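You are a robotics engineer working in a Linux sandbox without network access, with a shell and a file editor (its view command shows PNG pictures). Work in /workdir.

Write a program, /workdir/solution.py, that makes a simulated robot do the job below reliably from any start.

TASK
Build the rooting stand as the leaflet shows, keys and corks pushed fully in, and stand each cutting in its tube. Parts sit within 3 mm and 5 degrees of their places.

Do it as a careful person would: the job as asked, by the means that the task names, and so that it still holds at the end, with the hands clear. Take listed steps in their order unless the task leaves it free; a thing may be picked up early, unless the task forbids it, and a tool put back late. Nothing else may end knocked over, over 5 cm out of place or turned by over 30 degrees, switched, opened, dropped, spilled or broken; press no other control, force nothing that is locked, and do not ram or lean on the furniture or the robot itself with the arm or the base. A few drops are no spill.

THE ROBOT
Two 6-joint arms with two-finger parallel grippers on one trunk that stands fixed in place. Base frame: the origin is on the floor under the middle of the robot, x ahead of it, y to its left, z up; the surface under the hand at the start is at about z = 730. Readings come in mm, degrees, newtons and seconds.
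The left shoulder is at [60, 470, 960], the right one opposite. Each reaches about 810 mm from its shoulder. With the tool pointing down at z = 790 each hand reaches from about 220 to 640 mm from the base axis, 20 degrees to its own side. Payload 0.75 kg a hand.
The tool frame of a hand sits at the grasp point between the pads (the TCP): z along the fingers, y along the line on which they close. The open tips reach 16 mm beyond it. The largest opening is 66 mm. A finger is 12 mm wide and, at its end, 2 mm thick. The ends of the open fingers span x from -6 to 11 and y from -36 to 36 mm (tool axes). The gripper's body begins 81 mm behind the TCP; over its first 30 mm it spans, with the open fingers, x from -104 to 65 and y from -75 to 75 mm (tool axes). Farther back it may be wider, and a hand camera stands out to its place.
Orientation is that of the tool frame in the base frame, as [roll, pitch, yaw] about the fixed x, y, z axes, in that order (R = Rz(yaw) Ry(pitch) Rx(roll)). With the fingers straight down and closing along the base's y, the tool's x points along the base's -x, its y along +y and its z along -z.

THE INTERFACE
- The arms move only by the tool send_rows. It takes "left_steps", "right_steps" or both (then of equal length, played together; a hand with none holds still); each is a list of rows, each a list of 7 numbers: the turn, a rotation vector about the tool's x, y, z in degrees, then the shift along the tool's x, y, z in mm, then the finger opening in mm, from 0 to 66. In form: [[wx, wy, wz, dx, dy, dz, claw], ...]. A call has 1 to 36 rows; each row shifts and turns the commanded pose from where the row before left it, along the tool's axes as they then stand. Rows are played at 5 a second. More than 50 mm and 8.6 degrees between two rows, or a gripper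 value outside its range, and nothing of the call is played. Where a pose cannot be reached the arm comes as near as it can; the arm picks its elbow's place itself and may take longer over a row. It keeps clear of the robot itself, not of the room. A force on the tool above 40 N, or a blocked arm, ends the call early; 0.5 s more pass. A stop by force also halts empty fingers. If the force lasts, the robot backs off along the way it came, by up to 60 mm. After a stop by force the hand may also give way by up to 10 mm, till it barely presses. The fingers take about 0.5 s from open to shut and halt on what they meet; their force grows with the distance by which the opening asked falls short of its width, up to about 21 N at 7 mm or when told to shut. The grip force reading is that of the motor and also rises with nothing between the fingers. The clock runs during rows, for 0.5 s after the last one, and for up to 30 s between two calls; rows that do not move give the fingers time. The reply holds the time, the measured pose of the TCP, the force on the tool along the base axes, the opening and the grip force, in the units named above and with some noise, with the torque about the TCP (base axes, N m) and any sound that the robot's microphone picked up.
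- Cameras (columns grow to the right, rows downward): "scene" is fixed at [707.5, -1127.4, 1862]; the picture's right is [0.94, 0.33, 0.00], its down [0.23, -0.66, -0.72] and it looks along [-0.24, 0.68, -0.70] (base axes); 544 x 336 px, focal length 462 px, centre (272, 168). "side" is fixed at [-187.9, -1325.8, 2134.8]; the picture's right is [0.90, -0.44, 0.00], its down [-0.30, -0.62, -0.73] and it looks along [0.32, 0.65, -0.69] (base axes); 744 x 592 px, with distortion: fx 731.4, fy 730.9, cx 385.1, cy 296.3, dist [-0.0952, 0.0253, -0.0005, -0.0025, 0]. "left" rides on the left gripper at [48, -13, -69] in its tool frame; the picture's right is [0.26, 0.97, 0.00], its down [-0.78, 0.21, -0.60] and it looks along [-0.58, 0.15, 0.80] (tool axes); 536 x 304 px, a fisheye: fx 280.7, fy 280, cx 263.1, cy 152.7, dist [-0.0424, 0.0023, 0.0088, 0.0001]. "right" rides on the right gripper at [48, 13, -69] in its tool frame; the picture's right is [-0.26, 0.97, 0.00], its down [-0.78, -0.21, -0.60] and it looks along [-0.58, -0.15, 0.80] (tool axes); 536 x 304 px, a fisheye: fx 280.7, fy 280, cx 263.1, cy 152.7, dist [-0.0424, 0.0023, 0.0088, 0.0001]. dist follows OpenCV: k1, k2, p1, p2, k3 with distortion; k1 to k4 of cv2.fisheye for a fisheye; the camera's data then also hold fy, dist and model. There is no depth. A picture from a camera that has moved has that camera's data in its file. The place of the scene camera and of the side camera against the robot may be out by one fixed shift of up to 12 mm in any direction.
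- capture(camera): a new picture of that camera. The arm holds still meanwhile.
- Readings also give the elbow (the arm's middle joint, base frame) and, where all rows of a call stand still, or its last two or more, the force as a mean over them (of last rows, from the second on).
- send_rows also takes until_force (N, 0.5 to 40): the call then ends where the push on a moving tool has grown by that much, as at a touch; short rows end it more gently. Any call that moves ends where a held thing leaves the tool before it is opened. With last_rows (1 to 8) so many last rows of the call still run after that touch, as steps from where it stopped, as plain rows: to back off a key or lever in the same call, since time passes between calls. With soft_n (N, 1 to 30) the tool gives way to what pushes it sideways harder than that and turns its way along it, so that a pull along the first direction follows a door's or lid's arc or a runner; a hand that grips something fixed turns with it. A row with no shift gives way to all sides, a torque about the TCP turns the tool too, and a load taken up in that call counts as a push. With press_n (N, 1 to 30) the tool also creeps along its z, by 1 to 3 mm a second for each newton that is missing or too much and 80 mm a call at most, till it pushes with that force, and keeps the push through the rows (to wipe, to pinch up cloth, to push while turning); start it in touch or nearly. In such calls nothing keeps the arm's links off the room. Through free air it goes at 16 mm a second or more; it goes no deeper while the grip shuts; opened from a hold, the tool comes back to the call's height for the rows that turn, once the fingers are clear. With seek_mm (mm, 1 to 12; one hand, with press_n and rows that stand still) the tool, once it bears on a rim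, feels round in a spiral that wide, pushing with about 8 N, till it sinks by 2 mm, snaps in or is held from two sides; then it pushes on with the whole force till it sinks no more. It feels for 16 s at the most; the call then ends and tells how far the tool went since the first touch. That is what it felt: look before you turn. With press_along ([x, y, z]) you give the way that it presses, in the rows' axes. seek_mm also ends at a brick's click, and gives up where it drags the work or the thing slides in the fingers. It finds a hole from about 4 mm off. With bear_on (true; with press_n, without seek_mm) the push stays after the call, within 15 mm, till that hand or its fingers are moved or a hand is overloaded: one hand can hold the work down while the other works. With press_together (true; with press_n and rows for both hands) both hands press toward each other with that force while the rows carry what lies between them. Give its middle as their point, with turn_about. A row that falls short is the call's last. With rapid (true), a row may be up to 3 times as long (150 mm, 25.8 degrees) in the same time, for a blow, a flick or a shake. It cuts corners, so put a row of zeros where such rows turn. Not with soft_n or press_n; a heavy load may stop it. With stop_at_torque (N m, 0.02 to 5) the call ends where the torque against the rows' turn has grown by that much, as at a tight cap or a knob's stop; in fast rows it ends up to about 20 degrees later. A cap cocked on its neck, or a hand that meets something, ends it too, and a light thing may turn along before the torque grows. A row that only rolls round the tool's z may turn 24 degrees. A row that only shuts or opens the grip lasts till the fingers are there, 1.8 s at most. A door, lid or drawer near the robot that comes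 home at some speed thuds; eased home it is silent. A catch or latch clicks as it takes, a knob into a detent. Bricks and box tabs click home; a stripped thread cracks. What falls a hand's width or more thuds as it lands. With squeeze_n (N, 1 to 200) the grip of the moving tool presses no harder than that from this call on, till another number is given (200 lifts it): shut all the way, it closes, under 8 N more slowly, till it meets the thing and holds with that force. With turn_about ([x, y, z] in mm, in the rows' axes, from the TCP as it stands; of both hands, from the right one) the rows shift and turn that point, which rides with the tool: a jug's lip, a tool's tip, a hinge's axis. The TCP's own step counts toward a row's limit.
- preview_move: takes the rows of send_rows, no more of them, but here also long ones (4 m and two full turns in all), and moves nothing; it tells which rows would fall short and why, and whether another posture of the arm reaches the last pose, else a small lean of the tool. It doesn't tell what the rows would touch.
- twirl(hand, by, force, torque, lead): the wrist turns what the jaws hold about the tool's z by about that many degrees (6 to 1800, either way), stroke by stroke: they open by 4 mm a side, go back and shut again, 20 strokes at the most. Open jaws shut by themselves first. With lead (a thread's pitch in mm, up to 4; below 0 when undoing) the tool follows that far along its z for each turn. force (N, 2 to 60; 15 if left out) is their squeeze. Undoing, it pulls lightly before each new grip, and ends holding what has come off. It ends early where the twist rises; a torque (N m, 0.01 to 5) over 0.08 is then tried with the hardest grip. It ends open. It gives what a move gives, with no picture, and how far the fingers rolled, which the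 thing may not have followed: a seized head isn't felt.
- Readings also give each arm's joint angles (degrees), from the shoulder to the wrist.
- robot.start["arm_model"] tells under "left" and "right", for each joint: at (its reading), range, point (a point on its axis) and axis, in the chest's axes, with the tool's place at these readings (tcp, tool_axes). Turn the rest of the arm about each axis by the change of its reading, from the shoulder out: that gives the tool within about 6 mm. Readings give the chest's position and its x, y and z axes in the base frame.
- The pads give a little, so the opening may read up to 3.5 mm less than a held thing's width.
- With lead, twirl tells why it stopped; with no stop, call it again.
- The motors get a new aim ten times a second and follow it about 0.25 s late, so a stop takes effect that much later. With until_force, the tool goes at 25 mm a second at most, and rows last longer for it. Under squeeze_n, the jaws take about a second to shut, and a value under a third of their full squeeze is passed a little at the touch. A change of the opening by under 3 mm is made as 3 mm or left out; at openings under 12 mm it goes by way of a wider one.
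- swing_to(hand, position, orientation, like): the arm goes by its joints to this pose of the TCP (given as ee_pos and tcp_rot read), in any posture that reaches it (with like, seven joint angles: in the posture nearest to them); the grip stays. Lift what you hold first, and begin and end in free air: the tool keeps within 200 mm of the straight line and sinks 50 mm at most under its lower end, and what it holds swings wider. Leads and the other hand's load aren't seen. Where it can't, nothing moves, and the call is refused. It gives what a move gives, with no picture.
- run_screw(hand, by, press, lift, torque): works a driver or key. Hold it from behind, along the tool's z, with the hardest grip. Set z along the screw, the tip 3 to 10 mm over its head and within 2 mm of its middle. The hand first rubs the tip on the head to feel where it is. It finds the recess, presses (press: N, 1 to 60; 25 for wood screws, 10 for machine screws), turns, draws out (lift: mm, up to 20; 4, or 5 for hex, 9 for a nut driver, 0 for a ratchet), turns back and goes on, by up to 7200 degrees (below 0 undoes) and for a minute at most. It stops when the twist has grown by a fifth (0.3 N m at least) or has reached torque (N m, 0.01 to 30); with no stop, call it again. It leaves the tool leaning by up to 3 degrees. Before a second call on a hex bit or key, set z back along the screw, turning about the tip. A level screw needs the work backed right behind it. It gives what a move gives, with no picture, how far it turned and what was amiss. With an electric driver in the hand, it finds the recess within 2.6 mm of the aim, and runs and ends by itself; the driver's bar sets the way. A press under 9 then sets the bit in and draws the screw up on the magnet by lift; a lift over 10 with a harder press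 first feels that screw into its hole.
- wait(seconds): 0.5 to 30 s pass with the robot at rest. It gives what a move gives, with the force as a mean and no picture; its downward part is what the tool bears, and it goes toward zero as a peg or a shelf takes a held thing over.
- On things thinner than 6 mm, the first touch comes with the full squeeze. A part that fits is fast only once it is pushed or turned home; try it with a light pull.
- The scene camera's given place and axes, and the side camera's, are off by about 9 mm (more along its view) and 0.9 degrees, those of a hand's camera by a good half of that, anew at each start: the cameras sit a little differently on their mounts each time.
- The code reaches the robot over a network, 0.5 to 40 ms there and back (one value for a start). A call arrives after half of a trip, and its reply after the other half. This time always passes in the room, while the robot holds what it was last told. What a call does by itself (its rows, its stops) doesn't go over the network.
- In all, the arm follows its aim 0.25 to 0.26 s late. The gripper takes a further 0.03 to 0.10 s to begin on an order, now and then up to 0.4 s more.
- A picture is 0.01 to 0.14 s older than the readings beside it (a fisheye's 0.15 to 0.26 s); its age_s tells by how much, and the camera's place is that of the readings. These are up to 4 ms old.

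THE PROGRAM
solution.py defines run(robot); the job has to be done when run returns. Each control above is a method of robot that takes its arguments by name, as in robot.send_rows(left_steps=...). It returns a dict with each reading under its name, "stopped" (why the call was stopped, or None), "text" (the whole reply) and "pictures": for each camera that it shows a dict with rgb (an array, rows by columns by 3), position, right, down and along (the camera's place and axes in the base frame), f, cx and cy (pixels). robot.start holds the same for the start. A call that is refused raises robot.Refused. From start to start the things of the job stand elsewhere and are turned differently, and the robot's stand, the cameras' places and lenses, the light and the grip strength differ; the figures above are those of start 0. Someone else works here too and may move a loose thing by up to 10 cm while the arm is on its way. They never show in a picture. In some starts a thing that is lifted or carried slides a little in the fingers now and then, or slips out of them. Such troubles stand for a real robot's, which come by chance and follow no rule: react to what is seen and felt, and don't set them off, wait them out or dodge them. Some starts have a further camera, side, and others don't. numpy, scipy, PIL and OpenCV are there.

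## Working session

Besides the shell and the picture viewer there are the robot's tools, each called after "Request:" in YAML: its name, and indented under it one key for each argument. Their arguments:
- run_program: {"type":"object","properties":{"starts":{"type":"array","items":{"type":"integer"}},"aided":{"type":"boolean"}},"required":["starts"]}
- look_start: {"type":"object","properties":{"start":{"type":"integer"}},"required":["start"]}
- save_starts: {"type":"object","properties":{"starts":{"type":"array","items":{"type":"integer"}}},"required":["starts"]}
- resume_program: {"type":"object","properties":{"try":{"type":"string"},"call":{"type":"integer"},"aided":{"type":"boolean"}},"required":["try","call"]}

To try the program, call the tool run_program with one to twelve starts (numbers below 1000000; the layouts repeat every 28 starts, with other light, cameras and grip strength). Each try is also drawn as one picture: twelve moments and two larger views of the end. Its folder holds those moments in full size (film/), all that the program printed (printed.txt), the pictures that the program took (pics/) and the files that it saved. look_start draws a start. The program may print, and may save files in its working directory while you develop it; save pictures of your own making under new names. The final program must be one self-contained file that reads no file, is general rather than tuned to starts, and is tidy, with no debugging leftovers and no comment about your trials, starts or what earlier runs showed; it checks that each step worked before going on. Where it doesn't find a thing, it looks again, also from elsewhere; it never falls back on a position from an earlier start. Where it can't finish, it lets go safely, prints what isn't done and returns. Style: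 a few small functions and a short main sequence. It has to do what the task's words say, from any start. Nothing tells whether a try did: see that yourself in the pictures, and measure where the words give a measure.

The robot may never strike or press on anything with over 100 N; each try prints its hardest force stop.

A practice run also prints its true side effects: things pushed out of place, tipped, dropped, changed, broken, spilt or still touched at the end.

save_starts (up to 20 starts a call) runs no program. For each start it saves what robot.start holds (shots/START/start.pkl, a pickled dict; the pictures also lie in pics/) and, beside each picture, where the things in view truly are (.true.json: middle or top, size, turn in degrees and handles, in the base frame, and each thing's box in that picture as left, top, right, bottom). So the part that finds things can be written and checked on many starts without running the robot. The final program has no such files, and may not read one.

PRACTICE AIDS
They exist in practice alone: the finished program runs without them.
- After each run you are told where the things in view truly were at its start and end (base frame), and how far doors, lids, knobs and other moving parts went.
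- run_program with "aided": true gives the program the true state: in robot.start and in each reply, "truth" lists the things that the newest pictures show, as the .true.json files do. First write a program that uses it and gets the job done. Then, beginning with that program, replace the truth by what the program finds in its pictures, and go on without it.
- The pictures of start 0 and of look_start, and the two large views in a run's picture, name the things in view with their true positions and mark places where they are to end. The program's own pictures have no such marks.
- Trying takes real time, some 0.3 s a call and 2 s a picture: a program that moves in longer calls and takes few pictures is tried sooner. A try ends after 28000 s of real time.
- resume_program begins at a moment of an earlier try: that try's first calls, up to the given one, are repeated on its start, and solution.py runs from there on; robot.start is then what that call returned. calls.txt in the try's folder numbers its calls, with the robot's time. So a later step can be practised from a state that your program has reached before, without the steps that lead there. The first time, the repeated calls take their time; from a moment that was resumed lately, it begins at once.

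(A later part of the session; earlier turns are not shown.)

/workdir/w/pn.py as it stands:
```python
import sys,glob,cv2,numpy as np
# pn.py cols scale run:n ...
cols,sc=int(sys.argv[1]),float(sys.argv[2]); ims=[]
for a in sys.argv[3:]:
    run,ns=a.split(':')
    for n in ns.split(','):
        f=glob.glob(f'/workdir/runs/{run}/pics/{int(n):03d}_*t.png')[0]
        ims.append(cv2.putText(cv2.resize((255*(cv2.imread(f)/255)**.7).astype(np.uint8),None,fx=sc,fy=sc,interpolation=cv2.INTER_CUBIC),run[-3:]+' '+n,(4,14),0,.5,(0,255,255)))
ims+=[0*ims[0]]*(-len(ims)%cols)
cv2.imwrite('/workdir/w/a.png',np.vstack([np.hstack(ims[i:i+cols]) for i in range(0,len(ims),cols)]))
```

View /workdir/w/b.png

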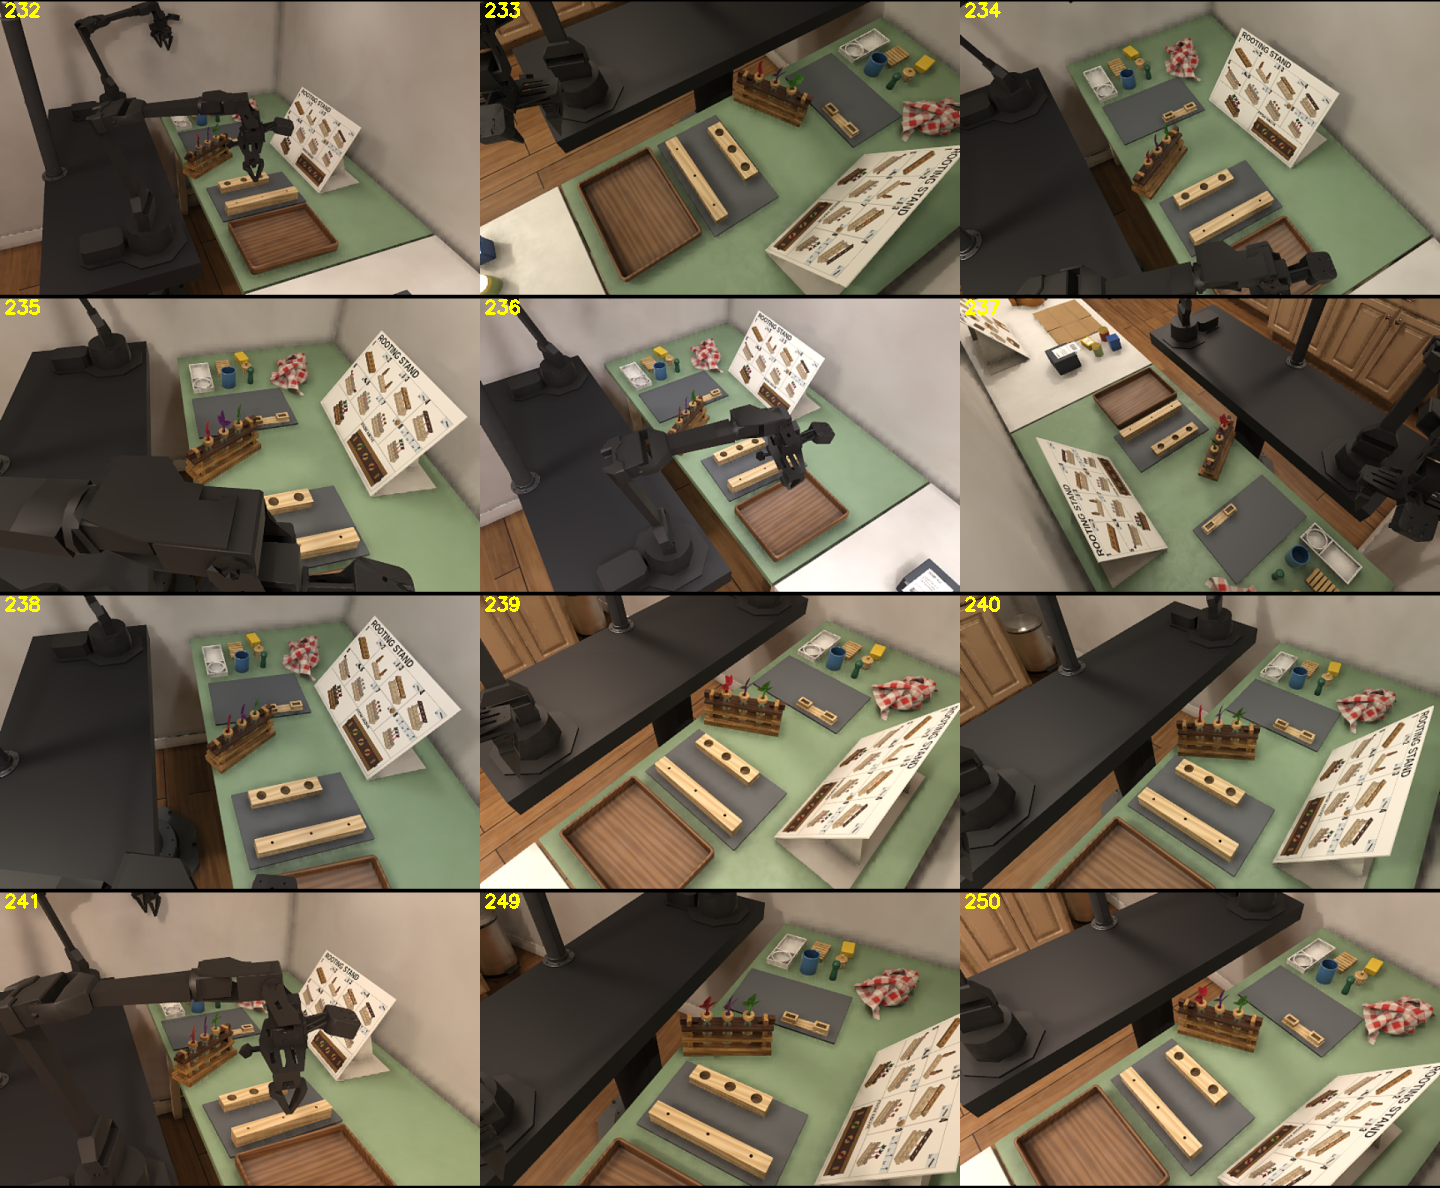

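```bash
cd /workdir; python3 w/pn.py 4 .6 035_start249:699,702,709,712,723,738,762,792,821,848,892,966,979,986,988,995,998,1011,1026,1050,1055,1060,1070,1071; sed -n 644,657p runs/035_start249/calls.txt
```

```text
644 1197.8 s send_rows
645 1200.9 s send_rows
646 1200.9 s capture
647 1202.1 s send_rows
648 1203.0 s send_rows
649 1203.1 s capture
650 1204.3 s send_rows
651 1205.2 s send_rows
652 1206.7 s send_rows
653 1208.4 s send_rows
654 1213.8 s send_rows
655 1217.8 s send_rows
656 1217.8 s capture
657 1221.1 s send_rows
```

View /workdir/w/a.png

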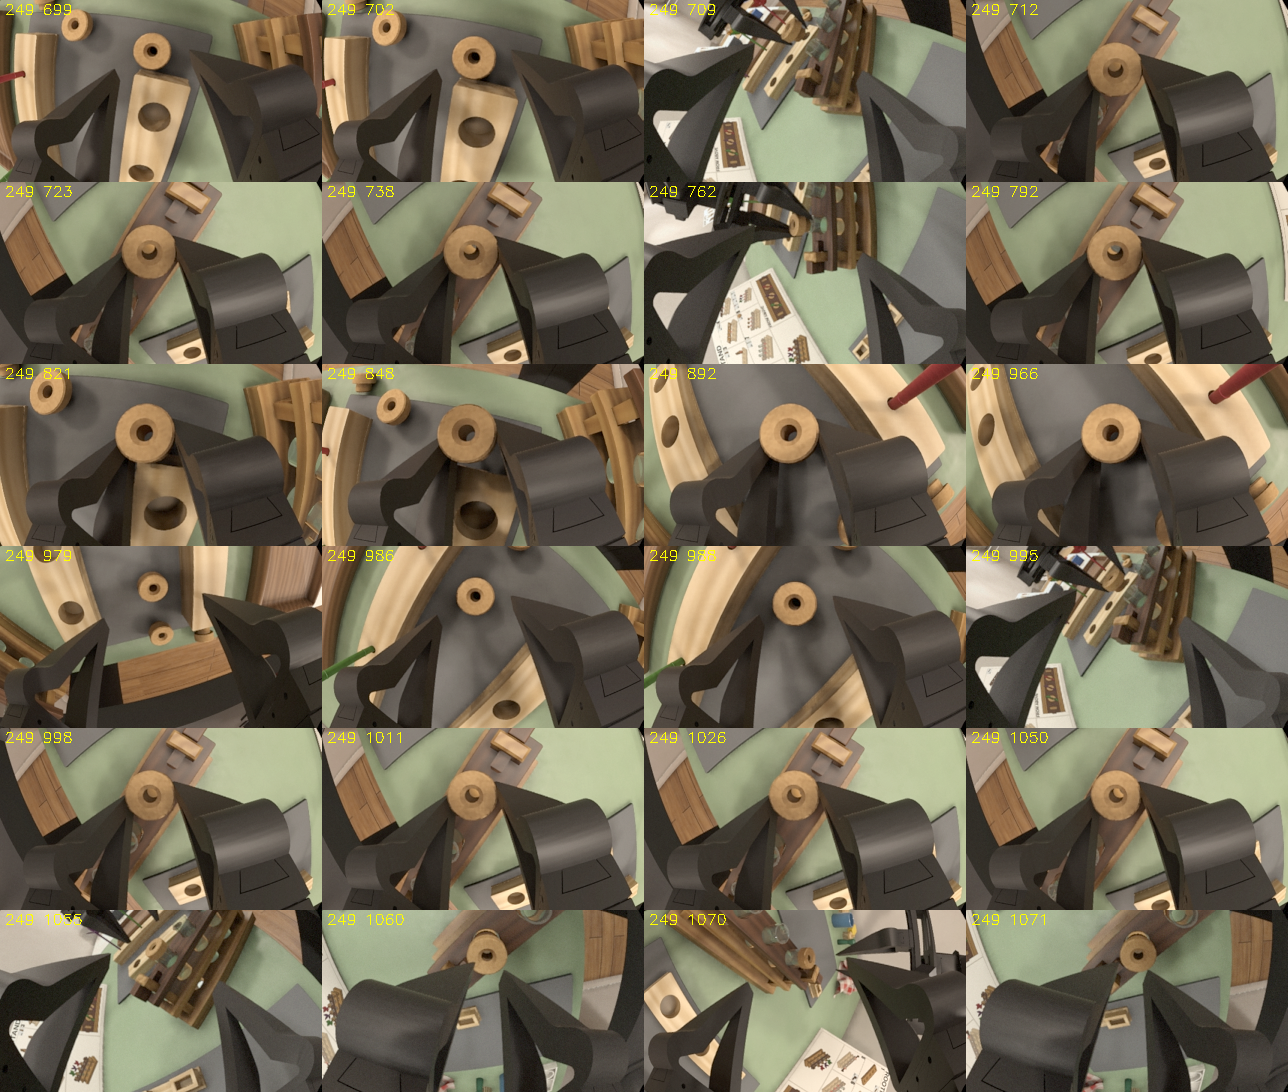

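```bash
cd /workdir; cmp solution.py w/solution_035.py && cmp solution.py runs/035_start250/solution.py && echo "identical to the version that was run"; head -22 solution.py; grep -nE "open\(|pickle|imread|imwrite|truth|np\.load|sleep|TODO|debug" solution.py; grep -n "print(" solution.py; grep -nE "^\s*#|  # " solution.py
```

```text
identical to the version that was run
"""Builds the rooting stand: finds the parts with the hand cameras and fits them one by one.

Lengths are in mm and angles in radians; a pose is a 4x4 matrix in the robot's base frame.
"""
import itertools
from collections import namedtuple
from contextlib import suppress

import cv2
import numpy as np
from numpy.linalg import inv, norm
from scipy.spatial import ConvexHull
from scipy.spatial.transform import Rotation

DEG = np.pi / 180
TABLE = 730.0


class Failed(Exception):
    """Something has not worked; the step can be begun again."""


1778:                print(f"Trouble: {trouble}.")
1794:        print("The stand is built, and each cutting stands in its tube.")
1797:        print("Not done:", *(f"{step.kind.name}," for step in STEPS[done:]), "the last check of the keys.")
23:# ---------------------------------------------------------------- poses
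111:# ---------------------------------------------------------------- shapes
199:# ---------------------------------------------------------------- parts
280:# Where a part may be pinched: the point, the degrees from its y at which the fingers close, and the width there.
292:# How a part may be put down on the way: its turns about x and y on the table, and holes in the racks.
346:# ---------------------------------------------------------------- pictures
348:# Middle and spread of log(red / green), log(blue / green) and log(green), counted from the table's.
520:# ---------------------------------------------------------------- arms
681:# ---------------------------------------------------------------- finding things
935:# ---------------------------------------------------------------- planning
1195:# ---------------------------------------------------------------- the job
1204:# A part's place in the base's frame and the way back out of it. It goes in by stages, each from where along that way
1205:# it may catch to where it is safely past that, and may be let go at loose.
```

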